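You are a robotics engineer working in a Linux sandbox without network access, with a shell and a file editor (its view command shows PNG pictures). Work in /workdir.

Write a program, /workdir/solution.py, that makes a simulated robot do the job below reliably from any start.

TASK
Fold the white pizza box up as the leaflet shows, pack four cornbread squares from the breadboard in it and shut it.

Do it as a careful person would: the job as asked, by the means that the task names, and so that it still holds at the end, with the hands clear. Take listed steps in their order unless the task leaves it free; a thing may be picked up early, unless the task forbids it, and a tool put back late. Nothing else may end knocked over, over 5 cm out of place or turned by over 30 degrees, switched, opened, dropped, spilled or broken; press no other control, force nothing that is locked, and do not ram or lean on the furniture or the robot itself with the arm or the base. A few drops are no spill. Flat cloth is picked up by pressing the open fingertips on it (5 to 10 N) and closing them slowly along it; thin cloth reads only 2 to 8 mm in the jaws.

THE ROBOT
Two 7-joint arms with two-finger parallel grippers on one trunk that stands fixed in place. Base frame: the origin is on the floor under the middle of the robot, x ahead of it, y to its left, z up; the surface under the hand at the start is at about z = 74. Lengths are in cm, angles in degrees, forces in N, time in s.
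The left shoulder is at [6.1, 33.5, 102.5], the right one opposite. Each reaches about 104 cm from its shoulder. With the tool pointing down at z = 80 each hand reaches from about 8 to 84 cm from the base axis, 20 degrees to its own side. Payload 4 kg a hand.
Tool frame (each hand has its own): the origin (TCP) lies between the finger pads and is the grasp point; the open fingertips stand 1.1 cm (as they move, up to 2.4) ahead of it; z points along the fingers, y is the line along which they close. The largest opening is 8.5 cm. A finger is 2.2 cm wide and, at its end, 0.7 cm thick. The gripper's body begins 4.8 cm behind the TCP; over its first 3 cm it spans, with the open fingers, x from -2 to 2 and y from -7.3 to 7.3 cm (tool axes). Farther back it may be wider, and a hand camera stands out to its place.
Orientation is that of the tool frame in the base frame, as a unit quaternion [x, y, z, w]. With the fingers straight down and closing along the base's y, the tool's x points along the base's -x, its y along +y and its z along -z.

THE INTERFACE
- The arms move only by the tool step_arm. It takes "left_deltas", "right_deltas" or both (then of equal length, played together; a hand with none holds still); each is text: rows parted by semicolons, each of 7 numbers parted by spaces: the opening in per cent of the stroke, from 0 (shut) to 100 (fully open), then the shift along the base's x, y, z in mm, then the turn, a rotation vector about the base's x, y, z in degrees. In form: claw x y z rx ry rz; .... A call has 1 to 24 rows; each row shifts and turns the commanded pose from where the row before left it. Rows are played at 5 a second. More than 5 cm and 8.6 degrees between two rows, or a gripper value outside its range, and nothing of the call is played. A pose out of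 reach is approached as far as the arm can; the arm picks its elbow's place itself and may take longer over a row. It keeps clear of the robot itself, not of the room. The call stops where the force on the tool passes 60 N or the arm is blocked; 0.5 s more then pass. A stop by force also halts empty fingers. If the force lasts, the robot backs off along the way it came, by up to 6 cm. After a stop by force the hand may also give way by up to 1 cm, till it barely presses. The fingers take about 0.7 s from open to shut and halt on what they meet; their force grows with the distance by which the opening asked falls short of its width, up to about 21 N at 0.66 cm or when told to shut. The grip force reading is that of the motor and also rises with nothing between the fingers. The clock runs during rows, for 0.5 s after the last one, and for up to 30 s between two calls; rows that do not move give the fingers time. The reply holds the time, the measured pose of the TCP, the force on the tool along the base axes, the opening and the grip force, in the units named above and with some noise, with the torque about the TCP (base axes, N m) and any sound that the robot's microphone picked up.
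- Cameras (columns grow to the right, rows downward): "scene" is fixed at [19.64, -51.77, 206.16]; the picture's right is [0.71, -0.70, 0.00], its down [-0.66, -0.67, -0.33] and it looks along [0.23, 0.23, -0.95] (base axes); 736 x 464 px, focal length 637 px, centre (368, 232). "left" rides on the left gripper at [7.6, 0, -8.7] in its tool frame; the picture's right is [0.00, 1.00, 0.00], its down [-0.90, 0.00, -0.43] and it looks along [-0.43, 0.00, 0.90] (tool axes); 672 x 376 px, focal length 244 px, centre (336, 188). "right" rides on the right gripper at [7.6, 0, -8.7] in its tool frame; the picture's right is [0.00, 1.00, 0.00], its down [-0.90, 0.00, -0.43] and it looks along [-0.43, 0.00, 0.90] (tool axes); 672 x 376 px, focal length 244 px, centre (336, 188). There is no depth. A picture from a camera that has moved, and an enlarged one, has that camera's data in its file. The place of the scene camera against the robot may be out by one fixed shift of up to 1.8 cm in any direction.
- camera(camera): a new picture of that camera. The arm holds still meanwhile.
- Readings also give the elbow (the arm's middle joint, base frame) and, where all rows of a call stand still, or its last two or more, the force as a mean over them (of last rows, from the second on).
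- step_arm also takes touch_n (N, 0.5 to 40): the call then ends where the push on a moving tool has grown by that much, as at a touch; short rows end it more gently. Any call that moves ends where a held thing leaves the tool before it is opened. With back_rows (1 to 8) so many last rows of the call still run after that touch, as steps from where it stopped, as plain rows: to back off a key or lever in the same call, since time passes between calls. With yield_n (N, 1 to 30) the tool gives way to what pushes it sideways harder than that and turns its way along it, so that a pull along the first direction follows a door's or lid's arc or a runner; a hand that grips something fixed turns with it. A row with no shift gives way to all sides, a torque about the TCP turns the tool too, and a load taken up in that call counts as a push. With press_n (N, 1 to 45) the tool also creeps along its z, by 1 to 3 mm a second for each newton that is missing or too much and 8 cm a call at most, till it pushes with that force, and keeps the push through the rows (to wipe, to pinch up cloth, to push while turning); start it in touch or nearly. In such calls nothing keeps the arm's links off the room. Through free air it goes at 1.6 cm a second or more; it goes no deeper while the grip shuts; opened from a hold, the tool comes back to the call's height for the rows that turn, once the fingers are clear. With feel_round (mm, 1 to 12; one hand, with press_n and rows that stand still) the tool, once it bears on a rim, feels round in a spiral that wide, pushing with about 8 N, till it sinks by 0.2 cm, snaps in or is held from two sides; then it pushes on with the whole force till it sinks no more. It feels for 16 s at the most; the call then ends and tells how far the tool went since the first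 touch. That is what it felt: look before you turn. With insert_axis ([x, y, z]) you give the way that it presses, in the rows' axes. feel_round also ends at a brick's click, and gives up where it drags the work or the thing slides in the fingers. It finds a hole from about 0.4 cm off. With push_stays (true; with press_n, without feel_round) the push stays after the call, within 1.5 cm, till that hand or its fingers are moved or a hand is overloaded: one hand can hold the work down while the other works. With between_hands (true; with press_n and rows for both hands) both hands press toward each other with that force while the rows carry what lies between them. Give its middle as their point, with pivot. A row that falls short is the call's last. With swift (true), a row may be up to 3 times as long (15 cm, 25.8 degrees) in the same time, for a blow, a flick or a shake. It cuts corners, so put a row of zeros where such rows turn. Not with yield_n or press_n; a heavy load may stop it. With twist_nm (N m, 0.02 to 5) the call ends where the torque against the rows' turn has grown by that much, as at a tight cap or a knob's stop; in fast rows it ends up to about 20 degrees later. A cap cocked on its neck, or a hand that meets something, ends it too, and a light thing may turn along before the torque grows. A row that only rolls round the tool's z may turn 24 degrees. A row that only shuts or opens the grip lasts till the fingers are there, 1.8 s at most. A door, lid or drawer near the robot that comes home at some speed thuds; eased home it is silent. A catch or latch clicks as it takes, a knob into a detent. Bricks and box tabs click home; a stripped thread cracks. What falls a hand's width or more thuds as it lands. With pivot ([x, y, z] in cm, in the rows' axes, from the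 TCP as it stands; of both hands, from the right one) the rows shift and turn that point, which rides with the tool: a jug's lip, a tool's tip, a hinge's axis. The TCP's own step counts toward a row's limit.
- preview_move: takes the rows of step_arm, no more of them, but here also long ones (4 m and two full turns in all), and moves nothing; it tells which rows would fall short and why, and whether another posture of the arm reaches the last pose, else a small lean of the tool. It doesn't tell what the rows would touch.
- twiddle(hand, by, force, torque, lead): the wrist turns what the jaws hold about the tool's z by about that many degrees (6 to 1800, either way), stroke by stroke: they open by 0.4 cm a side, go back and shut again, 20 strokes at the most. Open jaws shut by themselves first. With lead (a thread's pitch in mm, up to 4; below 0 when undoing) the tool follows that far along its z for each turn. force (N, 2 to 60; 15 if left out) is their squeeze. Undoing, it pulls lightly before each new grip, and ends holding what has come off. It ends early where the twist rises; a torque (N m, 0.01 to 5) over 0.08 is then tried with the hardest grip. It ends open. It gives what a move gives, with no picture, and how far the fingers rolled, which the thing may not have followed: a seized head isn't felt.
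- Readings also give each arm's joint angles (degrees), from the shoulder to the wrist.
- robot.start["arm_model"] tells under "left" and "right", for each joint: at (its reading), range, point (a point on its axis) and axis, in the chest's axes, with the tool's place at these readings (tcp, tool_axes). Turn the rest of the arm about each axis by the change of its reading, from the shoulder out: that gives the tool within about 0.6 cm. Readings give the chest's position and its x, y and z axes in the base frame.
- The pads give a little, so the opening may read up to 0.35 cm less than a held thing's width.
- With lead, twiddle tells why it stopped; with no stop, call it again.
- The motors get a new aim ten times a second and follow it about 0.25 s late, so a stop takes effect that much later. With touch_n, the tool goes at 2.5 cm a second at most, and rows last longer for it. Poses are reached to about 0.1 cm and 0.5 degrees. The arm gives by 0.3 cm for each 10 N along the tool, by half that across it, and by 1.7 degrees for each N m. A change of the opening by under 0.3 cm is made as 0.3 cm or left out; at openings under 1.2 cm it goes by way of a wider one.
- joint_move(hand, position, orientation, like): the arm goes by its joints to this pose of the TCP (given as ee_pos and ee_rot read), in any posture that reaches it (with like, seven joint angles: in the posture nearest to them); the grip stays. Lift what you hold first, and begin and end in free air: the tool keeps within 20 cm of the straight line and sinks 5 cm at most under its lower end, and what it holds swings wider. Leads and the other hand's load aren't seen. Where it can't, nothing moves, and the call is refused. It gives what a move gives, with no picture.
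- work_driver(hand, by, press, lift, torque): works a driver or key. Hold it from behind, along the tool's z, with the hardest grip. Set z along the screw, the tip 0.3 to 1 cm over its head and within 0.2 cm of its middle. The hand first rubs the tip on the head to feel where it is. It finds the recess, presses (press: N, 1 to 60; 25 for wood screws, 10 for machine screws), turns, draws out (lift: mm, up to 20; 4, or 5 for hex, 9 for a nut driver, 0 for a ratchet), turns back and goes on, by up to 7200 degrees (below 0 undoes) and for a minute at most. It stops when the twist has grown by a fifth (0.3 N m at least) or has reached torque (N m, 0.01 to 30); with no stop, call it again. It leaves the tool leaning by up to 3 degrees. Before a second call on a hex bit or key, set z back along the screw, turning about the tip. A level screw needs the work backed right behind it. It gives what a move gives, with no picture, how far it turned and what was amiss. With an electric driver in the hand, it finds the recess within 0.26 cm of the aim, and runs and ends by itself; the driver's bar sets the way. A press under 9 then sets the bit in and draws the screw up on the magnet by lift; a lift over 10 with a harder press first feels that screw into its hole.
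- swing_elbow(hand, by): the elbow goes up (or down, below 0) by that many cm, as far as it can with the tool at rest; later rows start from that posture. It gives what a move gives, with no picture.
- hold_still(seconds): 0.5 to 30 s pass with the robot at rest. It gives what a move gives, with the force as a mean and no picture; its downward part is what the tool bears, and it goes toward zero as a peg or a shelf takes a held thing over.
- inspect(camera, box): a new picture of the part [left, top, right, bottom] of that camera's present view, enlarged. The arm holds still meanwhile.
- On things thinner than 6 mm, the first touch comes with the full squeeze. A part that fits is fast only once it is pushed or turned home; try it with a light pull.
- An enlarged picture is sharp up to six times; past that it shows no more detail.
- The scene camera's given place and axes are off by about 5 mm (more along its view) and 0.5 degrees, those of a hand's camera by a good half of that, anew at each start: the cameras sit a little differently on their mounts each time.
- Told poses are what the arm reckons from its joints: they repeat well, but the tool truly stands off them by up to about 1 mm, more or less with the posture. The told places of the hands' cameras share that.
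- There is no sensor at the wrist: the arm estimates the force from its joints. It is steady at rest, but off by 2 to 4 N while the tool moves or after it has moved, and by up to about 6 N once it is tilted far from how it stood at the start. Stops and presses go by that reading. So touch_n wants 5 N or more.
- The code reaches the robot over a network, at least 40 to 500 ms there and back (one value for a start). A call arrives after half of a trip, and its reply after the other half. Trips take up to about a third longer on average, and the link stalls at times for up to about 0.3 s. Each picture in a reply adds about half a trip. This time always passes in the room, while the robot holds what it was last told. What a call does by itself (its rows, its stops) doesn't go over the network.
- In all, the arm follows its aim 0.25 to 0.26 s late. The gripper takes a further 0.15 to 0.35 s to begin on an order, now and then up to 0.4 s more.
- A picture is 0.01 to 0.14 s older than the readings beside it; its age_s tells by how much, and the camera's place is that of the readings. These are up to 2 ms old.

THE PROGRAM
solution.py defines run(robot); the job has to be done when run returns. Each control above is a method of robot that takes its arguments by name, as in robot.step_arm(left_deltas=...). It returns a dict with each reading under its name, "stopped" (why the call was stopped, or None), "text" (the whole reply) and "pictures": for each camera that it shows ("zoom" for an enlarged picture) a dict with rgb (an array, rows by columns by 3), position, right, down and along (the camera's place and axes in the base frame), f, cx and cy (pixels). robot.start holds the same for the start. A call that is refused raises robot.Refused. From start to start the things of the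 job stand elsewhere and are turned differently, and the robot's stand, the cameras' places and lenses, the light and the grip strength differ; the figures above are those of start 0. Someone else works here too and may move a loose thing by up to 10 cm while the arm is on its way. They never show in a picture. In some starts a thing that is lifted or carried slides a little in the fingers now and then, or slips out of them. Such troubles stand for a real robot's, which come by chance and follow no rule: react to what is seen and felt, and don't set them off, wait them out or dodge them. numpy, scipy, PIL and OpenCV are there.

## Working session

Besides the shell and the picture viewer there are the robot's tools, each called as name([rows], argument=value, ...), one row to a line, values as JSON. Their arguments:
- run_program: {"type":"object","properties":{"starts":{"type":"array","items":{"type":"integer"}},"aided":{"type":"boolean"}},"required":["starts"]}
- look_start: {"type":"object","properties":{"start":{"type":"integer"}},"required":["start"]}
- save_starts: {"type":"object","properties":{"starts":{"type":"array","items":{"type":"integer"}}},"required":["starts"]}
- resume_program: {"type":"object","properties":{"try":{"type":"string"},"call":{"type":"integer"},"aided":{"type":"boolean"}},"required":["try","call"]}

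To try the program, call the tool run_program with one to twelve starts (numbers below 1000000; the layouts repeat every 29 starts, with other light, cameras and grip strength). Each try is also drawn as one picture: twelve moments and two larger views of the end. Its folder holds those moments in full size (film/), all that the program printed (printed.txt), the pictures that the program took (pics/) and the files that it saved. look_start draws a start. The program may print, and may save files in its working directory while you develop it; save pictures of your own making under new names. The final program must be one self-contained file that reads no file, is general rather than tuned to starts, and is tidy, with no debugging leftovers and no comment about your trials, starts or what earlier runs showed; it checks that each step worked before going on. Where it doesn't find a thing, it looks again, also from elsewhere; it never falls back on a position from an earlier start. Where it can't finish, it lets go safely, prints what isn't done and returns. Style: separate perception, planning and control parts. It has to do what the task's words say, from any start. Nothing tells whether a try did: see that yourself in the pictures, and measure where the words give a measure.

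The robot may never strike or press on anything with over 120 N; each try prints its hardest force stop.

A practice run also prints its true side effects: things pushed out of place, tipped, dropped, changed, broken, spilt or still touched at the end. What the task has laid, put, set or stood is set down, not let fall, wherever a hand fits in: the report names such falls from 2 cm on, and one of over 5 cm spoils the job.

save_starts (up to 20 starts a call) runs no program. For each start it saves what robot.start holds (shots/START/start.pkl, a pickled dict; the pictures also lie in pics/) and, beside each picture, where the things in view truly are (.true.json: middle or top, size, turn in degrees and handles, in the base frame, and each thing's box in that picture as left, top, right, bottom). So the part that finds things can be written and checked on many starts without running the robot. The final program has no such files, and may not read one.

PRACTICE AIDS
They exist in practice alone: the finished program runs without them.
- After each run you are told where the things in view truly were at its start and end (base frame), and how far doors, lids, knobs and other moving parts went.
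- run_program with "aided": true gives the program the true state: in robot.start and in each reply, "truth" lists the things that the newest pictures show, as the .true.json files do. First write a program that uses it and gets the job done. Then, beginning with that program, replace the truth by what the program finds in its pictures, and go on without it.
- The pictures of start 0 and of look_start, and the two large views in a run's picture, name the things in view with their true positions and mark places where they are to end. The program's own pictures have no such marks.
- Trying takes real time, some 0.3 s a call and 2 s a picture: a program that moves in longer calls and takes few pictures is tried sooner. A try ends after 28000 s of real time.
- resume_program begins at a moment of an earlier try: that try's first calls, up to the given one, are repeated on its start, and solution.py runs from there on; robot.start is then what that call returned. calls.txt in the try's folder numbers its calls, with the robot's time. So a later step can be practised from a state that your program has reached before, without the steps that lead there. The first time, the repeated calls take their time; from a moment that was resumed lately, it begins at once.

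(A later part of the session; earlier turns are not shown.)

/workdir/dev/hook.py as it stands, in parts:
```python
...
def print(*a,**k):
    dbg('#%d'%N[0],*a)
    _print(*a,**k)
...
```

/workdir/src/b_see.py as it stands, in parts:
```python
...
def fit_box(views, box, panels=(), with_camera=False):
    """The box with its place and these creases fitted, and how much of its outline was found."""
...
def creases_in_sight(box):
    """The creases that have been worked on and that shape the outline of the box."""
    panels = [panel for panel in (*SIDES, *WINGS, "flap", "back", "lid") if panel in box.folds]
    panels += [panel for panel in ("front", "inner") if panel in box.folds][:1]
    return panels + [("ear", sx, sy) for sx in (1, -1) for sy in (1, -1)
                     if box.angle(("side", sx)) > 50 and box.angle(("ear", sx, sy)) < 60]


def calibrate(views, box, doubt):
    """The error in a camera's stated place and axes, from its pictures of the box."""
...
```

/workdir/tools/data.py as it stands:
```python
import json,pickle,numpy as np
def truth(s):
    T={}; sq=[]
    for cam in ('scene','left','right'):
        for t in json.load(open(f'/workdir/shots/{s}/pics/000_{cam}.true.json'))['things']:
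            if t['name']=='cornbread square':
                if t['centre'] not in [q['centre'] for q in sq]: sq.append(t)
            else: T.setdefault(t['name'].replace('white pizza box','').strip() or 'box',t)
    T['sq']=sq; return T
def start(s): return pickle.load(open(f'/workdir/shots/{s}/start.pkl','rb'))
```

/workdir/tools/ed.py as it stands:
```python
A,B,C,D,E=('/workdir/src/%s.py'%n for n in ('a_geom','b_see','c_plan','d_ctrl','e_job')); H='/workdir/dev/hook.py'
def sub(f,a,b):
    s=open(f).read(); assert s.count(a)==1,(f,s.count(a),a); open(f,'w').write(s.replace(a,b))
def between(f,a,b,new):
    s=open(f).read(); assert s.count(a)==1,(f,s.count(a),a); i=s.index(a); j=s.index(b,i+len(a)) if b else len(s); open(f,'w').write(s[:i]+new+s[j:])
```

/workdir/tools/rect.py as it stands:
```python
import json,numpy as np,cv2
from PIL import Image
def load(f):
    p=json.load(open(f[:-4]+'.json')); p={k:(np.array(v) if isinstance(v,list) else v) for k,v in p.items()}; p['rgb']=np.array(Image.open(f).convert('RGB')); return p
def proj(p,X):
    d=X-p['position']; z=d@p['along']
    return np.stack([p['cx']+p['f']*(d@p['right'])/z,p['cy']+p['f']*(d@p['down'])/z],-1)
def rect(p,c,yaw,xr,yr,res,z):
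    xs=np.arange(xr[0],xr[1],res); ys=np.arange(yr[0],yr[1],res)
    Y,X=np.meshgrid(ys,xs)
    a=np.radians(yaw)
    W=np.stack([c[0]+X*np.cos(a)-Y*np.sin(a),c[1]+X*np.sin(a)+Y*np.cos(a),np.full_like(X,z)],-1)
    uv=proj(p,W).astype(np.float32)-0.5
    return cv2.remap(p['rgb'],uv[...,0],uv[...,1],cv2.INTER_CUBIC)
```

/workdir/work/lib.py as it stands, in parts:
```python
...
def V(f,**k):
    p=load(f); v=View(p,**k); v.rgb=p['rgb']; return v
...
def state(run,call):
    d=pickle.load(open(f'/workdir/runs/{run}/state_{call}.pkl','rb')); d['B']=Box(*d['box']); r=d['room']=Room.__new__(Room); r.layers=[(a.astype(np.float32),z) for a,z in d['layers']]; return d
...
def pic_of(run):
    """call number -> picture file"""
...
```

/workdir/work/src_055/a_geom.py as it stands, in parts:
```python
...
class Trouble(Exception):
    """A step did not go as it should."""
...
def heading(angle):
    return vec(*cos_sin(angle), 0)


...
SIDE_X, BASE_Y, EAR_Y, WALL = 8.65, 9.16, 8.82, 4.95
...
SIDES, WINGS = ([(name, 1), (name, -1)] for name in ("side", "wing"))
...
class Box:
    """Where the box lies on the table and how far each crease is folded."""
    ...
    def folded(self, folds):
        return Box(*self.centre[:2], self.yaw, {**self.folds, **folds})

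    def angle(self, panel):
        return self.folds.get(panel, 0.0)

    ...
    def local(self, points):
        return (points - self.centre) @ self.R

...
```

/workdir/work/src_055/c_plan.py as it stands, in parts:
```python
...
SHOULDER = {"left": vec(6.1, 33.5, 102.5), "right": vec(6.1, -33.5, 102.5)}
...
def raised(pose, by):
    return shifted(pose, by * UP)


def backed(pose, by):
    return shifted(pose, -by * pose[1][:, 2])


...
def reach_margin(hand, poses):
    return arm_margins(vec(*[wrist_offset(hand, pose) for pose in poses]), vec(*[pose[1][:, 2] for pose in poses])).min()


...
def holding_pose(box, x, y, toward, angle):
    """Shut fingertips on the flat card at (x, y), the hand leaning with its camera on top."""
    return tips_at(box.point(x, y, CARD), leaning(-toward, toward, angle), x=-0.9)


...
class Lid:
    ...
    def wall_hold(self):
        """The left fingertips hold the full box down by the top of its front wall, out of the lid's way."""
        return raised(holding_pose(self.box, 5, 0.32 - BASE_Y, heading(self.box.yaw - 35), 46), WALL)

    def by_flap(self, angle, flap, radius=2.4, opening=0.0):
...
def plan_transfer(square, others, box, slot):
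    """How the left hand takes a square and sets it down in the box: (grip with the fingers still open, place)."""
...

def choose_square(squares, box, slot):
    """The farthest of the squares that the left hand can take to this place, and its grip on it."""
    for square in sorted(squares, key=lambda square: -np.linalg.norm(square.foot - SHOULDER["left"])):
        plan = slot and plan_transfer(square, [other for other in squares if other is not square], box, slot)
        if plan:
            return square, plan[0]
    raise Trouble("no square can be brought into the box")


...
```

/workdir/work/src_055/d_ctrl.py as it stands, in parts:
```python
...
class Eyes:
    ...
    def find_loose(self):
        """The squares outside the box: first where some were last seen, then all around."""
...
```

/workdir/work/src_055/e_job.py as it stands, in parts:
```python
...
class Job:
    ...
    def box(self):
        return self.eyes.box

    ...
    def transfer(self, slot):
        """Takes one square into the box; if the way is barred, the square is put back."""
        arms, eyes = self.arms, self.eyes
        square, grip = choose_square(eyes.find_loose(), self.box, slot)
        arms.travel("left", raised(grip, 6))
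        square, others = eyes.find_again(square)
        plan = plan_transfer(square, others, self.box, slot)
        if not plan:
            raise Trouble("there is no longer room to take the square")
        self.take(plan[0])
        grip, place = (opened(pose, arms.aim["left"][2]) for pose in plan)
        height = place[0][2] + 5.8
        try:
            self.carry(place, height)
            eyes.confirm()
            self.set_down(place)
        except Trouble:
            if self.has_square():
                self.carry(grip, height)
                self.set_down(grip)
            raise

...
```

```bash
cd /workdir && python3 - <<'EOF'
import sys; sys.path.insert(0,'tools')
from ed import *
sub(B,'''    """The creases that have been worked on and that shape the outline of the box."""
    panels = [panel for panel in (*SIDES, *WINGS, "flap", "back", "lid") if panel in box.folds]
    panels += [panel for panel in ("front", "inner") if panel in box.folds][:1]
''','''    """The creases that have been worked on and that shape the outline of the box.

    Once work on the lid has begun, the front wall is locked and serves as a fixed mark.
    """
    panels = [panel for panel in (*WINGS, "flap", "back", "lid") if panel in box.folds]
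    panels = panels or [panel for panel in ("front", "inner") if panel in box.folds][:1]
    panels += [panel for panel in SIDES if panel in box.folds]
''')
sub(C,'''        return raised(holding_pose(self.box, 5, 0.32 - BASE_Y, heading(self.box.yaw - 35), 46), WALL)
''','''        holds = [raised(holding_pose(self.box, 5 * sx, 0.32 - BASE_Y, heading(self.box.yaw - 90 + 55 * sx), 46), WALL)
                 for sx in (1, -1)]
        return max(holds, key=lambda hold: min(reach_margin("left", [hold, backed(hold, 5)]), 7))
''')
sub(C,'''def choose_square(squares, box, slot):
    """The farthest of the squares that the left hand can take to this place, and its grip on it."""
    for square in sorted(squares, key=lambda square: -np.linalg.norm(square.foot - SHOULDER["left"])):
        plan = slot and plan_transfer(square, [other for other in squares if other is not square], box, slot)
        if plan:
            return square, plan[0]
    raise Trouble("no square can be brought into the box")
''','''def choose_square(squares, box, slot, failures):
    """The farthest square that the left hand can take to this place (after failures, another), and its grip on it."""
    options = []
    for square in sorted(squares, key=lambda square: -np.linalg.norm(square.foot - SHOULDER["left"])):
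        plan = slot and plan_transfer(square, [other for other in squares if other is not square], box, slot)
        if plan:
            options.append((square, plan[0]))
    if not options:
        raise Trouble("no square can be brought into the box")
    return options[failures // 2 % len(options)]
''')
sub(E,"choose_square(eyes.find_loose(), self.box, slot)","choose_square(eyes.find_loose(), self.box, slot, self.failures)")
EOF
cat > work/t26.py <<'EOF'
exec(open('/workdir/work/lib.py').read())
import re
for run in sorted(glob.glob('/workdir/runs/055_start*/'))[int(sys.argv[1])::2]:
    run=run.split('/')[-2]; L=open(f'/workdir/runs/{run}/log.txt').read(); P=pic_of(run); out=[]; frozen=None; last=None
    for m in re.finditer(r'#(\d+) SEEN t=\d+ \((.*?)\) (.*)\n\s+TRUE \((.*?)\) (.*)',L):
        c=int(m[1]); d=state(run,c); B=d['B']; t=np.array(m[4].split(),float); T=dict(re.findall(r'(\w+)=(-?\d+)',m[5]))
        if not any(w in B.folds for w in WINGS): frozen=B.angle('front'); continue
        if 'flap' not in B.folds or len(out)>4: continue
        cs=[k for k in sorted(P) if k<=c and P[k].endswith('right.png')][-2:]
        vs=[V(P[k],error=d['errors']['right'],opening=0) for k in cs]; B=B.folded({'front':frozen})
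        b,sh=fit_box(vs,B,creases_in_sight(B)); e=Box(*t).local(b.centre)
        out.append('(%.1f %.1f sh%.2f %s)'%(*e[:2],sh,' '.join('%s%+d'%(k,b.angle(p)-int(T[k])) for k,p in (('bw','back'),('l','lid'),('lf','flap')) if k in T and p in b.folds)))
    print(run[-2:],round(frozen),*out)
EOF
(python3 work/t26.py 0 > work/o1.txt & python3 work/t26.py 1 > work/o2.txt; wait); cat work/o1.txt work/o2.txt
```

```text
31 90 (-0.1 -0.1 sh0.97 lf+4) (-0.1 -0.1 sh0.92 lf+6) (-0.1 -0.2 sh0.93 lf+5) (-0.1 -0.1 sh0.92 lf+5) (-0.1 -0.2 sh0.87 lf+6)
35 90 (0.1 -0.2 sh0.95 lf+4) (0.1 -0.1 sh0.84 lf+5) (0.1 -0.1 sh0.80 lf+4) (0.1 -0.1 sh0.92 l+0 lf+2)
37 90 (-0.1 -0.1 sh0.96 lf+2) (-0.0 -0.1 sh0.94 lf+4) (-0.0 -0.1 sh0.91 lf+4) (-0.1 -0.1 sh0.86 lf+3) (-0.1 -0.2 sh0.91 lf+3)
39 90 (0.1 0.0 sh0.97 lf+4) (0.1 0.1 sh0.89 bw-1 lf+3) (0.0 0.0 sh0.88 bw-3 lf+3) (0.0 0.1 sh0.93 bw-2 lf+3) (0.1 0.0 sh0.90 bw-2 lf+3)
41 91 (0.0 -0.1 sh0.93 lf+5) (-0.2 -0.1 sh0.86 lf+5) (-0.1 -0.1 sh0.85 lf+5) (-0.1 -0.1 sh0.88 lf+6) (-0.1 -0.2 sh0.87 lf+6)
51 90 (-0.1 -0.1 sh0.96 lf+4) (-0.3 -0.1 sh0.89 bw-1 lf+5) (-0.4 -0.1 sh0.88 bw-4 lf+4) (-0.4 -0.1 sh0.90 bw-4 lf+4) (-0.4 -0.1 sh0.88 bw-4 lf+4)
33 90 (-0.0 -0.0 sh0.95 lf+4) (-0.0 0.0 sh0.84 bw-4 lf+3) (-0.2 0.0 sh0.85 bw+2 lf+5) (-0.2 0.0 sh0.84 bw+3 lf+5) (-0.0 -0.0 sh0.97 bw-2 l+0)
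36 90 (-0.2 -0.1 sh0.95 lf+4) (-0.1 -0.1 sh0.87 bw-2 lf+5) (-0.1 -0.1 sh0.88 bw-2 lf+5) (-0.1 -0.1 sh0.88 bw-2 lf+5) (-0.1 -0.1 sh0.88 bw-3 lf+5)
38 91 (-0.0 -0.2 sh0.95 lf+3) (0.0 -0.2 sh0.86 lf+5) (0.0 -0.2 sh0.84 lf+5) (0.0 -0.2 sh0.98 l+0 lf+2)
40 90 (-0.1 -0.1 sh0.97 lf+3) (-0.0 -0.1 sh0.93 lf+3) (-0.0 -0.1 sh0.93 lf+3) (0.0 -0.2 sh0.91 lf+3) (-0.0 -0.2 sh0.96 l+1 lf+2)
46 92 (0.1 -0.1 sh0.96 lf+2) (-0.1 -0.1 sh0.87 bw+0 lf+6) (-0.2 -0.1 sh0.86 bw+1 lf+6) (-0.1 -0.1 sh0.94 bw-2 l+0)
57 91 (-0.1 -0.2 sh0.97 lf+4) (-0.0 -0.3 sh0.90 bw-3 lf+5) (-0.0 -0.2 sh0.90 bw-3 lf+6) (-0.1 -0.3 sh0.92 bw-1 l+0)
```

```bash
cd /workdir && ./mkdev && timeout 560 python3 -u work/mock.py 12 13 2>&1 | tail -12 | cut -c1-200; cp -r src work/src_056
```

```text
    self.carry_out(*steps[0])
    ~~~~~~~~~~~~~~^^^^^^^^^^^
  File "/workdir/src/e_job.py", line 63, in carry_out
    act()
    ~~~^^
  File "/workdir/src/e_job.py", line 331, in pack
    self.transfer(free_slot(self.box, self.packed))
    ~~~~~~~~~~~~~^^^^^^^^^^^^^^^^^^^^^^^^^^^^^^^^^^
  File "/workdir/work/mock.py", line 54, in transfer
    q,_=choose_square(loose,s.box,slot); _tr(s,slot); loose.remove(q); packed.append(Square(*s.box.point(*slot),s.box.yaw))
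        ~~~~~~~~~~~~~^^^^^^^^^^^^^^^^^^
TypeError: choose_square() missing 1 required positional argument: 'failures'
```

```bash
cd /workdir && sed -i 's/choose_square(loose,s.box,slot)/choose_square(loose,s.box,slot,s.failures)/' work/mock.py && timeout 560 python3 -u work/mock.py 12 13 2>&1 | tail -12 | cut -c1-200; ./mkdev
```

```text
12 t=890 s(48,-15,180) l(39,-4,210)
13 t=877 w(43,-18,190) l(44,-13,190)
```

run_program(starts=[42,43,47,48,49,50,52,54,55,56,41,51], aided=true)

```text
start 42: the program ran to its end; ended at 1166 s after 480 calls; force stops 0; side effects: none; picture: runs/056_start42/film.png
truly, at the start (base frame, cm): white pizza box middle [52.2, -25.3, 74.1], turned 166.0 degrees; cornbread square middle [57.9, 11.4, 76.5], turned 178.0 degrees; white pizza box inside top [52.2, -25.4, 74.3], turned 166.0 degrees; cornbread square middle [58.1, 2.2, 76.5], turned -176.0 degrees; cornbread square middle [66.1, 2.4, 76.5], turned -180.0 degrees; cornbread square middle [65.9, 11.6, 76.5], turned -177.0 degrees; white pizza box back wall middle [49.4, -36.6, 74.1], turned to -0.0 degrees (shut 90.0, open 0.0); white pizza box left side middle [63.0, -27.9, 74.1], turned to 0.0 degrees (shut 90.0, open 0.0); white pizza box left back ear middle [60.2, -39.2, 74.1], turned to 0.0 degrees (shut 90.0, open 0.0); white pizza box right side middle [41.4, -22.6, 74.1], turned to 0.0 degrees (shut 90.0, open 0.0); white pizza box right back ear middle [38.7, -33.9, 74.1], turned to 0.0 degrees (shut 90.0, open 0.0); white pizza box front wall middle [55.0, -14.0, 74.1], turned to -0.0 degrees (shut 90.0, open 0.0); white pizza box lid middle [46.8, -47.4, 74.1], turned to 0.0 degrees (shut 90.0, open 0.0); white pizza box left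 front ear middle [65.8, -16.5, 74.1], turned to -0.0 degrees (shut 90.0, open 0.0); white pizza box left lid wing middle [56.5, -50.1, 74.1], turned to 0.0 degrees (shut 90.0, open 0.0); white pizza box wall top middle [55.6, -11.3, 74.1], turned to -0.0 degrees (shut 90.0, open 0.0)
truly, at the end (base frame, cm): white pizza box middle [45.5, -13.2, 74.1], turned -171.0 degrees; cornbread square middle [49.4, -15.9, 75.8], turned -171.0 degrees; white pizza box inside top [45.6, -13.4, 74.3], turned -171.0 degrees; cornbread square middle [42.6, -17.0, 75.8], turned -171.0 degrees; cornbread square middle [48.3, -9.5, 75.8], turned -171.0 degrees; cornbread square middle [41.7, -10.5, 75.8], turned -171.0 degrees; napkin middle [55.7, 27.2, 75.8], its own corners [[59.8, 29.4, 74.1], [65.3, 23.4, 74.1], [57.2, 18.4, 74.1], [44.6, 36.0, 74.1]], 29% lying open; white pizza box wall top middle [44.1, -4.5, 79.1], turned to 85.0 degrees (shut 90.0, open 0.0); white pizza box front wall middle [44.1, -4.1, 76.6], turned to 89.4 degrees (shut 90.0, open 0.0); white pizza box right back ear middle [41.1, -22.9, 76.6], turned to 89.4 degrees (shut 90.0, open 0.0); white pizza box inner wall middle [44.2, -4.8, 76.7], turned to 94.2 degrees (shut 90.0, open 0.0); white pizza box back wall middle [47.0, -22.4, 76.6], turned to 87.5 degrees (shut 90.0, open 0.0); breadboard middle [62.0, 6.9, 74.5], turned -179.0 degrees; green t-shirt middle [57.2, -75.9, 77.0], its own corners (two of the hem, then the upper outer ends) [[58.3, -79.1, 74.9], [59.0, -76.5, 74.1], [65.8, -70.1, 74.1], [47.2, -78.6, 74.2]], the middle of its top edge [55.5, -71.5, 74.2], 21% lying open; white pizza box left back ear middle [52.8, -21.0, 76.6], turned to 89.5 degrees (shut 90.0, open 0.0); white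 pizza box right lid wing middle [37.6, -14.9, 77.0], turned to 93.7 degrees (shut 90.0, open 0.0)
truly, parts that move: white pizza box back wall turns from 90 (shut) to 0 (open) degrees: -0 at the start, -0.3 to 90.5 on the way, 87.5 at the end; white pizza box left side turns from 90 (shut) to 0 (open) degrees: 0 at the start, 0 to 142.9 on the way, 89.4 at the end; white pizza box left back ear turns from 90 (shut) to 0 (open) degrees: 0 at the start, -18.7 to 141.6 on the way, 89.5 at the end; white pizza box right side turns from 90 (shut) to 0 (open) degrees: 0 at the start, 0 to 143.9 on the way, 89.5 at the end; white pizza box right back ear turns from 90 (shut) to 0 (open) degrees: 0 at the start, -21.6 to 142.6 on the way, 89.4 at the end; white pizza box front wall turns from 90 (shut) to 0 (open) degrees: -0 at the start, -0.1 to 90.6 on the way, 89.4 at the end; white pizza box lid turns from 90 (shut) to 0 (open) degrees: 0 at the start, -0.3 to 93.3 on the way, 93.3 at the end; white pizza box left front ear turns from 90 (shut) to 0 (open) degrees: -0 at the start, -18.7 to 142.2 on the way, 89.6 at the end
END t=1166 calls=480 real=1696

start 43: the program ran to its end; ended at 1251 s after 492 calls; force stops 0; side effects: none; picture: runs/056_start43/film.png
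truly, at the start (base frame, cm): white pizza box middle [64.4, -17.7, 74.2], turned 113.0 degrees; cornbread square middle [61.9, 20.2, 76.5], turned 164.0 degrees; white pizza box inside top [64.2, -17.8, 74.3], turned 113.0 degrees; cornbread square middle [59.9, 11.2, 76.5], turned 170.0 degrees; cornbread square middle [67.7, 9.5, 76.5], turned 166.0 degrees; cornbread square middle [69.7, 18.5, 76.5], turned 169.0 degrees; white pizza box right back ear middle [49.4, -12.1, 74.2], turned to -0.0 degrees (shut 90.0, open 0.0); white pizza box back wall middle [53.7, -22.3, 74.2], turned to -0.1 degrees (shut 90.0, open 0.0); white pizza box right side middle [60.0, -7.5, 74.2], turned to -0.0 degrees (shut 90.0, open 0.0); white pizza box right lid wing middle [39.2, -17.6, 74.1], turned to 0.0 degrees (shut 90.0, open 0.0); white pizza box lid middle [43.5, -26.7, 74.1], turned to 0.1 degrees (shut 90.0, open 0.0); breadboard middle [64.8, 14.8, 74.5], turned 167.0 degrees; white pizza box left back ear middle [58.2, -32.5, 74.2], turned to -0.0 degrees (shut 90.0, open 0.0); white pizza box left lid wing middle [47.2, -36.1, 74.1], turned to 0.0 degrees (shut 90.0, open 0.0); white pizza box left side middle [68.8, -27.9, 74.2], turned to -0.0 degrees (shut 90.0, open 0.0); white pizza box right front ear middle [70.8, -2.8, 74.2], turned to -0.0 degrees (shut 90.0, open 0.0)
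truly, at the end (base frame, cm): white pizza box middle [47.0, -17.2, 74.1], turned 180.0 degrees; cornbread square middle [50.4, -20.4, 75.8], turned 180.0 degrees; white pizza box inside top [47.0, -17.3, 74.3], turned 180.0 degrees; cornbread square middle [43.8, -20.5, 75.8], turned 180.0 degrees; cornbread square middle [50.5, -14.0, 75.8], turned -180.0 degrees; cornbread square middle [43.6, -14.1, 75.8], turned 0.0 degrees; white pizza box right back ear middle [41.1, -26.0, 76.6], turned to 89.4 degrees (shut 90.0, open 0.0); white pizza box back wall middle [47.0, -26.4, 76.6], turned to 87.5 degrees (shut 90.0, open 0.0); white pizza box left back ear middle [52.9, -26.0, 76.6], turned to 89.4 degrees (shut 90.0, open 0.0); breadboard middle [64.8, 14.8, 74.5], turned 167.0 degrees; white pizza box wall top middle [47.1, -8.3, 79.1], turned to 85.2 degrees (shut 90.0, open 0.0); green t-shirt middle [67.2, -60.9, 77.0], its own corners (two of the hem, then the upper outer ends) [[68.3, -64.1, 74.9], [69.0, -61.5, 74.1], [75.8, -55.1, 74.1], [57.2, -63.6, 74.2]], the middle of its top edge [65.5, -56.5, 74.2], 21% lying open; white pizza box front wall middle [47.1, -8.0, 76.6], turned to 89.4 degrees (shut 90.0, open 0.0); white pizza box lid middle [47.0, -17.9, 79.0], turned to 93.0 degrees (shut 90.0, open 0.0); white pizza box inner wall middle [47.1, -8.7, 76.7], turned to 93.9 degrees (shut 90.0, open 0.0); white pizza box right lid wing middle [38.9, -17.5, 77.1], turned to 92.4 degrees (shut 90.0, open 0.0)
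truly, parts that move: white pizza box right back ear turns from 90 (shut) to 0 (open) degrees: -0 at the start, -24.6 to 142.8 on the way, 89.4 at the end; white pizza box back wall turns from 90 (shut) to 0 (open) degrees: -0.1 at the start, -0.5 to 90.5 on the way, 87.5 at the end; white pizza box right side turns from 90 (shut) to 0 (open) degrees: -0 at the start, -0 to 145 on the way, 89.3 at the end; white pizza box right lid wing turns from 90 (shut) to 0 (open) degrees: 0 at the start, 0 to 156.8 on the way, 92.4 at the end; white pizza box lid turns from 90 (shut) to 0 (open) degrees: 0.1 at the start, -0.2 to 93 on the way, 93 at the end; white pizza box left back ear turns from 90 (shut) to 0 (open) degrees: -0 at the start, -16.5 to 141.8 on the way, 89.4 at the end; white pizza box left lid wing turns from 90 (shut) to 0 (open) degrees: 0 at the start, 0 to 158.7 on the way, 93.4 at the end; white pizza box left side turns from 90 (shut) to 0 (open) degrees: -0 at the start, -0 to 142.1 on the way, 89.3 at the end
END t=1251 calls=492 real=1771

start 47: the program ran to its end; ended at 1085 s after 494 calls; force stops 0; side effects: none; picture: runs/056_start47/film.png
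truly, at the start (base frame, cm): white pizza box middle [63.9, -18.5, 74.2], turned -158.0 degrees; cornbread square middle [74.7, 18.6, 76.5], turned -77.0 degrees; white pizza box inside top [64.0, -18.7, 74.3], turned -158.0 degrees; cornbread square middle [76.6, 10.8, 76.5], turned -73.0 degrees; cornbread square middle [67.6, 8.7, 76.5], turned -79.0 degrees; cornbread square middle [65.7, 16.5, 76.5], turned -74.0 degrees; white pizza box right side middle [53.6, -22.7, 74.2], turned to -0.0 degrees (shut 90.0, open 0.0); white pizza box right front ear middle [49.2, -11.8, 74.2], turned to -0.0 degrees (shut 90.0, open 0.0); white pizza box right back ear middle [58.0, -33.4, 74.2], turned to -0.0 degrees (shut 90.0, open 0.0); white pizza box front wall middle [59.6, -7.7, 74.2], turned to -0.0 degrees (shut 90.0, open 0.0); white pizza box wall top middle [58.5, -5.1, 74.2], turned to -0.0 degrees (shut 90.0, open 0.0); napkin middle [65.7, 37.2, 75.8], its own corners [[69.8, 39.4, 74.1], [75.3, 33.4, 74.1], [67.2, 28.4, 74.1], [54.6, 46.0, 74.1]], 29% lying open; white pizza box back wall middle [68.3, -29.3, 74.2], turned to -0.1 degrees (shut 90.0, open 0.0); breadboard middle [71.2, 13.7, 74.5], turned -76.0 degrees; white pizza box inner wall middle [57.5, -2.6, 74.2], turned to 0.0 degrees (shut 90.0, open 0.0); white pizza box right lid wing middle [63.2, -43.7, 74.1], turned to 0.0 degrees (shut 90.0, open 0.0)
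truly, at the end (base frame, cm): white pizza box middle [46.3, -22.4, 74.1], turned -180.0 degrees; cornbread square middle [49.6, -25.8, 75.8], turned -180.0 degrees; white pizza box inside top [46.3, -22.6, 74.3], turned -180.0 degrees; cornbread square middle [42.7, -25.8, 75.8], turned -180.0 degrees; cornbread square middle [49.5, -19.2, 75.8], turned -180.0 degrees; cornbread square middle [42.8, -19.2, 75.8], turned -180.0 degrees; white pizza box right back ear middle [40.4, -31.3, 76.6], turned to 89.4 degrees (shut 90.0, open 0.0); white pizza box back wall middle [46.3, -31.7, 76.6], turned to 87.5 degrees (shut 90.0, open 0.0); white pizza box left back ear middle [52.2, -31.2, 76.6], turned to 89.5 degrees (shut 90.0, open 0.0); white pizza box lid middle [46.3, -23.1, 78.9], turned to 93.2 degrees (shut 90.0, open 0.0); white pizza box right lid wing middle [38.1, -22.9, 77.0], turned to 92.5 degrees (shut 90.0, open 0.0); white pizza box right side middle [37.6, -22.5, 76.6], turned to 89.3 degrees (shut 90.0, open 0.0); white pizza box left side middle [54.9, -22.3, 76.6], turned to 89.3 degrees (shut 90.0, open 0.0); napkin middle [65.7, 37.2, 75.8], its own corners [[69.8, 39.4, 74.1], [75.3, 33.4, 74.1], [67.2, 28.4, 74.1], [54.6, 46.0, 74.1]], 29% lying open; green t-shirt middle [67.2, -65.9, 77.0], its own corners (two of the hem, then the upper outer ends) [[68.3, -69.1, 74.9], [69.0, -66.5, 74.1], [75.8, -60.1, 74.1], [57.2, -68.6, 74.2]], the middle of its top edge [65.5, -61.5, 74.2], 21% lying open; white pizza box wall top middle [46.2, -13.5, 79.1], turned to 86.0 degrees (shut 90.0, open 0.0)
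truly, parts that move: white pizza box right side turns from 90 (shut) to 0 (open) degrees: -0 at the start, -0 to 145.6 on the way, 89.3 at the end; white pizza box right front ear turns from 90 (shut) to 0 (open) degrees: -0 at the start, -26.2 to 142 on the way, 89.6 at the end; white pizza box right back ear turns from 90 (shut) to 0 (open) degrees: -0 at the start, -26.2 to 142.5 on the way, 89.4 at the end; white pizza box front wall turns from 90 (shut) to 0 (open) degrees: -0 at the start, -0 to 90.6 on the way, 89.4 at the end; white pizza box wall top turns from 90 (shut) to 0 (open) degrees: -0 at the start, -0 to 87.6 on the way, 86 at the end; white pizza box back wall turns from 90 (shut) to 0 (open) degrees: -0.1 at the start, -0.9 to 90.5 on the way, 87.5 at the end; white pizza box inner wall turns from 90 (shut) to 0 (open) degrees: 0 at the start, 0 to 123.8 on the way, 93.1 at the end; white pizza box right lid wing turns from 90 (shut) to 0 (open) degrees: 0 at the start, 0 to 157.8 on the way, 92.5 at the end
Trying again, because the box seems to have been moved.
END t=1085 calls=494 real=1561

start 48: the program ran to its end; ended at 1245 s after 500 calls; force stops 0; side effects: none; picture: runs/056_start48/film.png
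truly, at the start (base frame, cm): white pizza box middle [57.2, -20.4, 74.2], turned 105.0 degrees; cornbread square middle [64.5, 19.6, 76.5], turned -82.0 degrees; white pizza box inside top [57.1, -20.5, 74.3], turned 105.0 degrees; cornbread square middle [65.7, 11.7, 76.5], turned -78.0 degrees; cornbread square middle [56.6, 10.3, 76.5], turned -84.0 degrees; cornbread square middle [55.4, 18.2, 76.5], turned -79.0 degrees; white pizza box back wall middle [46.0, -23.5, 74.2], turned to -0.1 degrees (shut 90.0, open 0.0); white pizza box right back ear middle [43.2, -12.7, 74.2], turned to -0.0 degrees (shut 90.0, open 0.0); white pizza box right side middle [54.3, -9.7, 74.2], turned to -0.0 degrees (shut 90.0, open 0.0); white pizza box left back ear middle [48.9, -34.2, 74.2], turned to -0.0 degrees (shut 90.0, open 0.0); white pizza box left side middle [60.1, -31.2, 74.2], turned to -0.0 degrees (shut 90.0, open 0.0); napkin middle [55.7, 37.2, 75.8], its own corners [[59.8, 39.4, 74.1], [65.3, 33.4, 74.1], [57.2, 28.4, 74.1], [44.6, 46.0, 74.1]], 29% lying open; white pizza box lid middle [35.3, -26.4, 74.1], turned to 0.1 degrees (shut 90.0, open 0.0); white pizza box front wall middle [68.5, -17.4, 74.2], turned to -0.0 degrees (shut 90.0, open 0.0); white pizza box right lid wing middle [32.3, -16.7, 74.1], turned to 0.0 degrees (shut 90.0, open 0.0); breadboard middle [60.6, 14.9, 74.5], turned -81.0 degrees
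truly, at the end (base frame, cm): white pizza box middle [42.1, -6.2, 74.1], turned -155.0 degrees; cornbread square middle [46.9, -7.7, 75.8], turned -155.0 degrees; white pizza box inside top [42.2, -6.3, 74.3], turned -155.0 degrees; cornbread square middle [40.7, -10.7, 75.8], turned -155.0 degrees; cornbread square middle [44.1, -1.8, 75.8], turned -155.0 degrees; cornbread square middle [38.0, -4.7, 75.8], turned -155.0 degrees; white pizza box wall top middle [38.4, 1.8, 79.1], turned to 85.7 degrees (shut 90.0, open 0.0); white pizza box front wall middle [38.2, 2.1, 76.6], turned to 89.4 degrees (shut 90.0, open 0.0); white pizza box inner wall middle [38.5, 1.5, 76.7], turned to 93.5 degrees (shut 90.0, open 0.0); white pizza box lid flap middle [38.7, 1.1, 76.8], turned to 86.4 degrees (shut 90.0, open 0.0); napkin middle [55.7, 37.2, 75.8], its own corners [[59.8, 39.4, 74.1], [65.3, 33.4, 74.1], [57.2, 28.4, 74.1], [44.6, 46.0, 74.1]], 29% lying open; green t-shirt middle [57.2, -65.9, 77.0], its own corners (two of the hem, then the upper outer ends) [[58.3, -69.1, 74.9], [59.0, -66.5, 74.1], [65.8, -60.1, 74.1], [47.2, -68.6, 74.2]], the middle of its top edge [55.5, -61.5, 74.2], 21% lying open; breadboard middle [60.6, 14.9, 74.5], turned -81.0 degrees; white pizza box lid middle [42.4, -6.8, 78.9], turned to 93.3 degrees (shut 90.0, open 0.0); white pizza box left side middle [50.0, -2.6, 76.6], turned to 89.4 degrees (shut 90.0, open 0.0); white pizza box left lid wing middle [49.6, -3.2, 77.0], turned to 93.4 degrees (shut 90.0, open 0.0)
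truly, parts that move: white pizza box back wall turns from 90 (shut) to 0 (open) degrees: -0.1 at the start, -0.6 to 90.5 on the way, 87.5 at the end; white pizza box right back ear turns from 90 (shut) to 0 (open) degrees: -0 at the start, -25.8 to 142.7 on the way, 89.4 at the end; white pizza box right side turns from 90 (shut) to 0 (open) degrees: -0 at the start, -0 to 145.5 on the way, 89.4 at the end; white pizza box left back ear turns from 90 (shut) to 0 (open) degrees: -0 at the start, -18.3 to 142.5 on the way, 89.6 at the end; white pizza box left side turns from 90 (shut) to 0 (open) degrees: -0 at the start, -0 to 142.7 on the way, 89.4 at the end; white pizza box lid turns from 90 (shut) to 0 (open) degrees: 0.1 at the start, -0.3 to 93.3 on the way, 93.3 at the end; white pizza box front wall turns from 90 (shut) to 0 (open) degrees: -0 at the start, -0 to 90.6 on the way, 89.4 at the end; white pizza box right lid wing turns from 90 (shut) to 0 (open) degrees: 0 at the start, 0 to 161 on the way, 94.6 at the end
Trying again, because a move was cut short (stopped in row 11 (left hand): the force on the tool changed by as much as was asked; the commanded pose now lies on the row's line, as far along as the tool got).
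END t=1245 calls=500 real=1915

start 49: the program ran to its end; ended at 1129 s after 488 calls; force stops 0; side effects: none; picture: runs/056_start49/film.png
truly, at the start (base frame, cm): white pizza box middle [64.0, -26.1, 74.1], turned 180.0 degrees; cornbread square middle [69.6, 11.1, 76.5], turned 173.0 degrees; white pizza box inside top [64.0, -26.3, 74.3], turned 180.0 degrees; cornbread square middle [61.7, 12.4, 76.5], turned 168.0 degrees; cornbread square middle [68.1, 2.0, 76.5], turned 170.0 degrees; cornbread square middle [60.2, 3.3, 76.5], turned 174.0 degrees; white pizza box right side middle [52.9, -26.1, 74.1], turned to 0.0 degrees (shut 90.0, open 0.0); white pizza box right back ear middle [52.9, -37.6, 74.1], turned to 0.0 degrees (shut 90.0, open 0.0); white pizza box right front ear middle [53.0, -14.3, 74.1], turned to -0.0 degrees (shut 90.0, open 0.0); napkin middle [60.7, 27.2, 75.8], its own corners [[64.8, 29.4, 74.1], [70.3, 23.4, 74.1], [62.2, 18.3, 74.1], [49.6, 36.0, 74.1]], 29% lying open; breadboard middle [64.9, 7.2, 74.5], turned 171.0 degrees; white pizza box back wall middle [64.0, -37.7, 74.1], turned to -0.0 degrees (shut 90.0, open 0.0); white pizza box front wall middle [64.1, -14.5, 74.1], turned to -0.0 degrees (shut 90.0, open 0.0); white pizza box wall top middle [64.1, -11.7, 74.1], turned to -0.0 degrees (shut 90.0, open 0.0); white pizza box right lid wing middle [53.8, -49.1, 74.1], turned to 0.0 degrees (shut 90.0, open 0.0); white pizza box inner wall middle [64.1, -9.0, 74.1], turned to -0.0 degrees (shut 90.0, open 0.0)
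truly, at the end (base frame, cm): white pizza box middle [48.4, -14.0, 74.1], turned -175.0 degrees; cornbread square middle [51.9, -17.1, 75.8], turned -176.0 degrees; white pizza box inside top [48.4, -14.2, 74.3], turned -175.0 degrees; cornbread square middle [45.1, -17.4, 75.8], turned -175.0 degrees; cornbread square middle [51.4, -10.3, 75.8], turned -176.0 degrees; cornbread square middle [44.6, -10.9, 75.8], turned -176.0 degrees; napkin middle [60.7, 27.2, 75.8], its own corners [[64.8, 29.4, 74.1], [70.3, 23.4, 74.1], [62.2, 18.3, 74.1], [49.6, 36.0, 74.1]], 29% lying open; white pizza box wall top middle [47.7, -5.2, 79.1], turned to 88.8 degrees (shut 90.0, open 0.0); white pizza box right back ear middle [43.2, -23.3, 76.6], turned to 89.4 degrees (shut 90.0, open 0.0); white pizza box front wall middle [47.6, -4.9, 76.6], turned to 89.4 degrees (shut 90.0, open 0.0); white pizza box back wall middle [49.1, -23.3, 76.6], turned to 87.5 degrees (shut 90.0, open 0.0); white pizza box inner wall middle [47.7, -5.6, 76.7], turned to 90.4 degrees (shut 90.0, open 0.0); white pizza box lid flap middle [47.7, -6.0, 76.8], turned to 86.3 degrees (shut 90.0, open 0.0); white pizza box left back ear middle [55.0, -22.4, 76.6], turned to 89.4 degrees (shut 90.0, open 0.0); breadboard middle [64.9, 7.2, 74.5], turned 171.0 degrees; white pizza box right lid wing middle [40.3, -15.1, 77.0], turned to 93.4 degrees (shut 90.0, open 0.0)
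truly, parts that move: white pizza box right side turns from 90 (shut) to 0 (open) degrees: 0 at the start, 0 to 142.8 on the way, 89.4 at the end; white pizza box right back ear turns from 90 (shut) to 0 (open) degrees: 0 at the start, -18.6 to 142.5 on the way, 89.4 at the end; white pizza box right front ear turns from 90 (shut) to 0 (open) degrees: -0 at the start, -18.6 to 140.9 on the way, 89.6 at the end; white pizza box back wall turns from 90 (shut) to 0 (open) degrees: -0 at the start, -0.5 to 90.5 on the way, 87.5 at the end; white pizza box front wall turns from 90 (shut) to 0 (open) degrees: -0 at the start, -0 to 90.6 on the way, 89.4 at the end; white pizza box wall top turns from 90 (shut) to 0 (open) degrees: -0 at the start, -0 to 90.4 on the way, 88.8 at the end; white pizza box right lid wing turns from 90 (shut) to 0 (open) degrees: 0 at the start, 0 to 159.1 on the way, 93.4 at the end; white pizza box inner wall turns from 90 (shut) to 0 (open) degrees: -0 at the start, -0 to 123 on the way, 90.4 at the end
END t=1129 calls=488 real=1639

start 50: the program ran to its end; ended at 1036 s after 459 calls; force stops 0; side effects: none; picture: runs/056_start50/film.png
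truly, at the start (base frame, cm): white pizza box middle [60.5, -21.9, 74.2], turned 114.0 degrees; cornbread square middle [68.3, 10.5, 76.5], turned 167.0 degrees; white pizza box inside top [60.4, -22.0, 74.3], turned 114.0 degrees; cornbread square middle [66.8, 1.5, 76.5], turned 173.0 degrees; cornbread square middle [76.2, 9.2, 76.5], turned 172.0 degrees; cornbread square middle [74.7, 0.1, 76.5], turned 169.0 degrees; napkin middle [60.7, 27.2, 75.8], its own corners [[64.8, 29.4, 74.1], [70.3, 23.4, 74.1], [62.2, 18.4, 74.1], [49.6, 36.0, 74.1]], 29% lying open; white pizza box back wall middle [49.9, -26.6, 74.2], turned to -0.1 degrees (shut 90.0, open 0.0); white pizza box right back ear middle [45.5, -16.4, 74.2], turned to -0.0 degrees (shut 90.0, open 0.0); white pizza box lid middle [39.7, -31.1, 74.1], turned to 0.1 degrees (shut 90.0, open 0.0); breadboard middle [71.5, 5.3, 74.5], turned 170.0 degrees; white pizza box right lid wing middle [35.4, -21.9, 74.1], turned to 0.0 degrees (shut 90.0, open 0.0); white pizza box left back ear middle [54.4, -36.7, 74.2], turned to -0.0 degrees (shut 90.0, open 0.0); white pizza box right side middle [56.1, -11.7, 74.2], turned to -0.0 degrees (shut 90.0, open 0.0); white pizza box left lid wing middle [43.5, -40.4, 74.1], turned to 0.0 degrees (shut 90.0, open 0.0); white pizza box left side middle [65.0, -32.1, 74.2], turned to -0.0 degrees (shut 90.0, open 0.0)
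truly, at the end (base frame, cm): white pizza box middle [43.1, -19.8, 74.2], turned 179.0 degrees; cornbread square middle [68.3, 10.5, 76.5], turned 167.0 degrees; white pizza box inside top [43.1, -20.0, 74.3], turned 179.0 degrees; cornbread square middle [66.8, 1.5, 76.5], turned 173.0 degrees; cornbread square middle [76.2, 9.2, 76.5], turned 172.0 degrees; cornbread square middle [74.7, 0.1, 76.5], turned 169.0 degrees; white pizza box lid flap middle [42.3, -53.2, 74.2], turned to 0.0 degrees (shut 90.0, open 0.0); white pizza box lid middle [42.5, -42.5, 74.1], turned to 0.0 degrees (shut 90.0, open 0.0); white pizza box right lid wing middle [32.4, -42.6, 74.2], turned to 0.0 degrees (shut 90.0, open 0.0); white pizza box left lid wing middle [52.6, -43.1, 74.2], turned to 0.0 degrees (shut 90.0, open 0.0); white pizza box right back ear middle [36.9, -28.8, 76.6], turned to 83.5 degrees (shut 90.0, open 0.0); white pizza box back wall middle [42.8, -31.4, 74.1], turned to -0.0 degrees (shut 90.0, open 0.0); white pizza box left back ear middle [48.8, -29.1, 76.6], turned to 83.3 degrees (shut 90.0, open 0.0); napkin middle [60.7, 27.2, 75.8], its own corners [[64.8, 29.4, 74.1], [70.3, 23.4, 74.1], [62.2, 18.4, 74.1], [49.6, 36.0, 74.1]], 29% lying open; white pizza box right side middle [34.4, -19.6, 76.6], turned to 89.2 degrees (shut 90.0, open 0.0); white pizza box wall top middle [43.3, -11.0, 79.1], turned to 88.4 degrees (shut 90.0, open 0.0)
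truly, parts that move: white pizza box back wall turns from 90 (shut) to 0 (open) degrees: -0.1 at the start, -1 to 0.3 on the way, -0 at the end; white pizza box right back ear turns from 90 (shut) to 0 (open) degrees: -0 at the start, -23.7 to 142.5 on the way, 83.5 at the end; white pizza box lid turns from 90 (shut) to 0 (open) degrees: 0.1 at the start, 0 to 0.1 on the way, 0 at the end; white pizza box right lid wing turns from 90 (shut) to 0 (open) degrees: 0 at the start, 0 to 0 on the way, 0 at the end; white pizza box left back ear turns from 90 (shut) to 0 (open) degrees: -0 at the start, -18.4 to 142.1 on the way, 83.3 at the end; white pizza box right side turns from 90 (shut) to 0 (open) degrees: -0 at the start, -0 to 144.7 on the way, 89.2 at the end; white pizza box left lid wing turns from 90 (shut) to 0 (open) degrees: 0 at the start, 0 to 0 on the way, 0 at the end; white pizza box left side turns from 90 (shut) to 0 (open) degrees: -0 at the start, -0 to 142.8 on the way, 89.2 at the end
Stopped because the tries ran out. Not done: the front wall is rolled over and locked; the wings are folded; the flap is folded; the back wall and lid are raised; four squares are packed; the lid is shut.
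END t=1036 calls=459 real=1580

start 52: the program ran to its end; ended at 1209 s after 490 calls; force stops 0; side effects: none; picture: runs/056_start52/film.png
truly, at the start (base frame, cm): white pizza box middle [68.1, -28.3, 74.1], turned 168.0 degrees; cornbread square middle [73.9, 9.4, 76.5], turned -109.0 degrees; white pizza box inside top [68.1, -28.5, 74.3], turned 168.0 degrees; cornbread square middle [65.2, 12.3, 76.5], turned -106.0 degrees; cornbread square middle [62.7, 4.6, 76.5], turned -111.0 degrees; cornbread square middle [71.4, 1.8, 76.5], turned -105.0 degrees; napkin middle [60.7, 27.2, 75.8], its own corners [[64.8, 29.4, 74.1], [70.3, 23.4, 74.1], [62.2, 18.4, 74.1], [49.6, 36.0, 74.1]], 29% lying open; white pizza box right side middle [57.3, -26.0, 74.1], turned to 0.0 degrees (shut 90.0, open 0.0); white pizza box right front ear middle [59.8, -14.5, 74.1], turned to -0.0 degrees (shut 90.0, open 0.0); breadboard middle [68.3, 7.0, 74.5], turned -108.0 degrees; white pizza box right back ear middle [54.8, -37.3, 74.1], turned to 0.0 degrees (shut 90.0, open 0.0); white pizza box front wall middle [70.6, -17.0, 74.1], turned to -0.0 degrees (shut 90.0, open 0.0); white pizza box wall top middle [71.2, -14.3, 74.1], turned to -0.0 degrees (shut 90.0, open 0.0); white pizza box inner wall middle [71.8, -11.6, 74.1], turned to -0.0 degrees (shut 90.0, open 0.0); white pizza box back wall middle [65.7, -39.7, 74.1], turned to -0.0 degrees (shut 90.0, open 0.0); white pizza box right lid wing middle [53.3, -48.7, 74.1], turned to 0.0 degrees (shut 90.0, open 0.0)
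truly, at the end (base frame, cm): white pizza box middle [48.6, -14.1, 74.1], turned -175.0 degrees; cornbread square middle [52.5, -17.2, 75.8], turned -175.0 degrees; white pizza box inside top [48.6, -14.2, 74.3], turned -175.0 degrees; cornbread square middle [45.6, -17.6, 75.8], turned -175.0 degrees; cornbread square middle [51.9, -10.4, 75.8], turned -175.0 degrees; cornbread square middle [45.0, -11.3, 75.8], turned -175.0 degrees; napkin middle [60.7, 27.2, 75.8], its own corners [[64.8, 29.4, 74.1], [70.3, 23.4, 74.1], [62.2, 18.4, 74.1], [49.6, 36.0, 74.1]], 29% lying open; white pizza box wall top middle [47.8, -5.3, 79.1], turned to 88.8 degrees (shut 90.0, open 0.0); white pizza box right back ear middle [43.4, -23.4, 76.6], turned to 89.4 degrees (shut 90.0, open 0.0); white pizza box front wall middle [47.8, -4.9, 76.6], turned to 89.4 degrees (shut 90.0, open 0.0); white pizza box back wall middle [49.4, -23.3, 76.6], turned to 87.5 degrees (shut 90.0, open 0.0); white pizza box inner wall middle [47.8, -5.6, 76.7], turned to 90.4 degrees (shut 90.0, open 0.0); white pizza box left back ear middle [55.2, -22.4, 76.6], turned to 89.4 degrees (shut 90.0, open 0.0); white pizza box right lid wing middle [40.6, -15.2, 77.1], turned to 93.6 degrees (shut 90.0, open 0.0); green t-shirt middle [62.2, -75.9, 77.0], its own corners (two of the hem, then the upper outer ends) [[63.3, -79.1, 74.9], [64.0, -76.5, 74.1], [70.8, -70.1, 74.1], [52.2, -78.6, 74.2]], the middle of its top edge [60.5, -71.5, 74.2], 21% lying open; white pizza box lid middle [48.6, -14.8, 79.0], turned to 93.0 degrees (shut 90.0, open 0.0)
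truly, parts that move: white pizza box right side turns from 90 (shut) to 0 (open) degrees: 0 at the start, 0 to 144.3 on the way, 89.4 at the end; white pizza box right front ear turns from 90 (shut) to 0 (open) degrees: -0 at the start, -22.6 to 141 on the way, 89.6 at the end; white pizza box right back ear turns from 90 (shut) to 0 (open) degrees: 0 at the start, -22.5 to 142.4 on the way, 89.4 at the end; white pizza box front wall turns from 90 (shut) to 0 (open) degrees: -0 at the start, -0 to 90.6 on the way, 89.4 at the end; white pizza box wall top turns from 90 (shut) to 0 (open) degrees: -0 at the start, -0 to 90.4 on the way, 88.8 at the end; white pizza box inner wall turns from 90 (shut) to 0 (open) degrees: -0 at the start, -0 to 123.1 on the way, 90.4 at the end; white pizza box back wall turns from 90 (shut) to 0 (open) degrees: -0 at the start, -0.9 to 90.5 on the way, 87.5 at the end; white pizza box right lid wing turns from 90 (shut) to 0 (open) degrees: 0 at the start, 0 to 158.7 on the way, 93.6 at the end
END t=1208 calls=490 real=1804

start 54: the program ran to its end; ended at 1081 s after 493 calls; force stops 0; side effects: none; picture: runs/056_start54/film.png
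truly, at the start (base frame, cm): white pizza box middle [61.6, -26.9, 74.2], turned 142.0 degrees; cornbread square middle [64.2, 6.4, 76.5], turned 82.0 degrees; white pizza box inside top [61.5, -27.0, 74.3], turned 142.0 degrees; cornbread square middle [65.5, 14.3, 76.5], turned 77.0 degrees; cornbread square middle [55.1, 8.0, 76.5], turned 79.0 degrees; cornbread square middle [56.5, 15.9, 76.5], turned 83.0 degrees; white pizza box right back ear middle [45.7, -29.3, 74.2], turned to -0.0 degrees (shut 90.0, open 0.0); white pizza box right side middle [52.8, -20.1, 74.2], turned to -0.0 degrees (shut 90.0, open 0.0); breadboard middle [60.3, 11.2, 74.5], turned 80.0 degrees; white pizza box back wall middle [54.5, -36.1, 74.2], turned to -0.1 degrees (shut 90.0, open 0.0); white pizza box right lid wing middle [39.5, -39.0, 74.1], turned to 0.0 degrees (shut 90.0, open 0.0); white pizza box lid middle [47.7, -44.9, 74.1], turned to 0.1 degrees (shut 90.0, open 0.0); napkin middle [55.7, 32.2, 75.8], its own corners [[59.8, 34.4, 74.1], [65.3, 28.4, 74.1], [57.2, 23.4, 74.1], [44.6, 41.0, 74.1]], 29% lying open; white pizza box right front ear middle [60.0, -10.8, 74.2], turned to -0.0 degrees (shut 90.0, open 0.0); white pizza box left back ear middle [63.3, -42.8, 74.2], turned to -0.0 degrees (shut 90.0, open 0.0); white pizza box front wall middle [68.7, -17.7, 74.2], turned to -0.0 degrees (shut 90.0, open 0.0)
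truly, at the end (base frame, cm): white pizza box middle [44.3, -8.9, 74.1], turned -160.0 degrees; cornbread square middle [48.5, -10.9, 75.8], turned 20.0 degrees; white pizza box inside top [44.3, -9.0, 74.3], turned -160.0 degrees; cornbread square middle [42.2, -13.3, 75.8], turned 20.0 degrees; cornbread square middle [46.4, -4.8, 75.8], turned 20.0 degrees; cornbread square middle [40.0, -7.2, 75.8], turned 20.0 degrees; white pizza box wall top middle [41.2, -0.6, 79.1], turned to 86.6 degrees (shut 90.0, open 0.0); napkin middle [55.7, 32.2, 75.8], its own corners [[59.8, 34.4, 74.1], [65.3, 28.4, 74.1], [57.2, 23.4, 74.1], [44.6, 41.0, 74.1]], 29% lying open; white pizza box front wall middle [41.1, -0.2, 76.6], turned to 89.4 degrees (shut 90.0, open 0.0); white pizza box inner wall middle [41.4, -0.9, 76.7], turned to 92.5 degrees (shut 90.0, open 0.0); white pizza box lid flap middle [41.5, -1.3, 76.7], turned to 86.1 degrees (shut 90.0, open 0.0); breadboard middle [60.3, 11.2, 74.5], turned 80.0 degrees; green t-shirt middle [57.2, -70.9, 77.0], its own corners (two of the hem, then the upper outer ends) [[58.3, -74.1, 74.9], [59.0, -71.5, 74.1], [65.8, -65.1, 74.1], [47.2, -73.6, 74.2]], the middle of its top edge [55.5, -66.5, 74.2], 21% lying open; white pizza box lid middle [44.5, -9.5, 78.9], turned to 93.6 degrees (shut 90.0, open 0.0); white pizza box right back ear middle [41.7, -19.2, 76.6], turned to 89.5 degrees (shut 90.0, open 0.0); white pizza box left side middle [52.4, -5.9, 76.6], turned to 89.4 degrees (shut 90.0, open 0.0)
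truly, parts that move: white pizza box right back ear turns from 90 (shut) to 0 (open) degrees: -0 at the start, -27.9 to 142.3 on the way, 89.5 at the end; white pizza box right side turns from 90 (shut) to 0 (open) degrees: -0 at the start, -0 to 146.6 on the way, 89.4 at the end; white pizza box back wall turns from 90 (shut) to 0 (open) degrees: -0.1 at the start, -0.4 to 90.5 on the way, 87.5 at the end; white pizza box right lid wing turns from 90 (shut) to 0 (open) degrees: 0 at the start, 0 to 159.3 on the way, 93.3 at the end; white pizza box lid turns from 90 (shut) to 0 (open) degrees: 0.1 at the start, -0.3 to 93.6 on the way, 93.6 at the end; white pizza box right front ear turns from 90 (shut) to 0 (open) degrees: -0 at the start, -27.9 to 142.4 on the way, 89.6 at the end; white pizza box left back ear turns from 90 (shut) to 0 (open) degrees: -0 at the start, -17.1 to 142.1 on the way, 89.5 at the end; white pizza box front wall turns from 90 (shut) to 0 (open) degrees: -0 at the start, -0.1 to 90.6 on the way, 89.4 at the end
END t=1081 calls=493 real=1579

start 55: the program ran to its end; ended at 1039 s after 464 calls; force stops 0; side effects: none; picture: runs/056_start55/film.png
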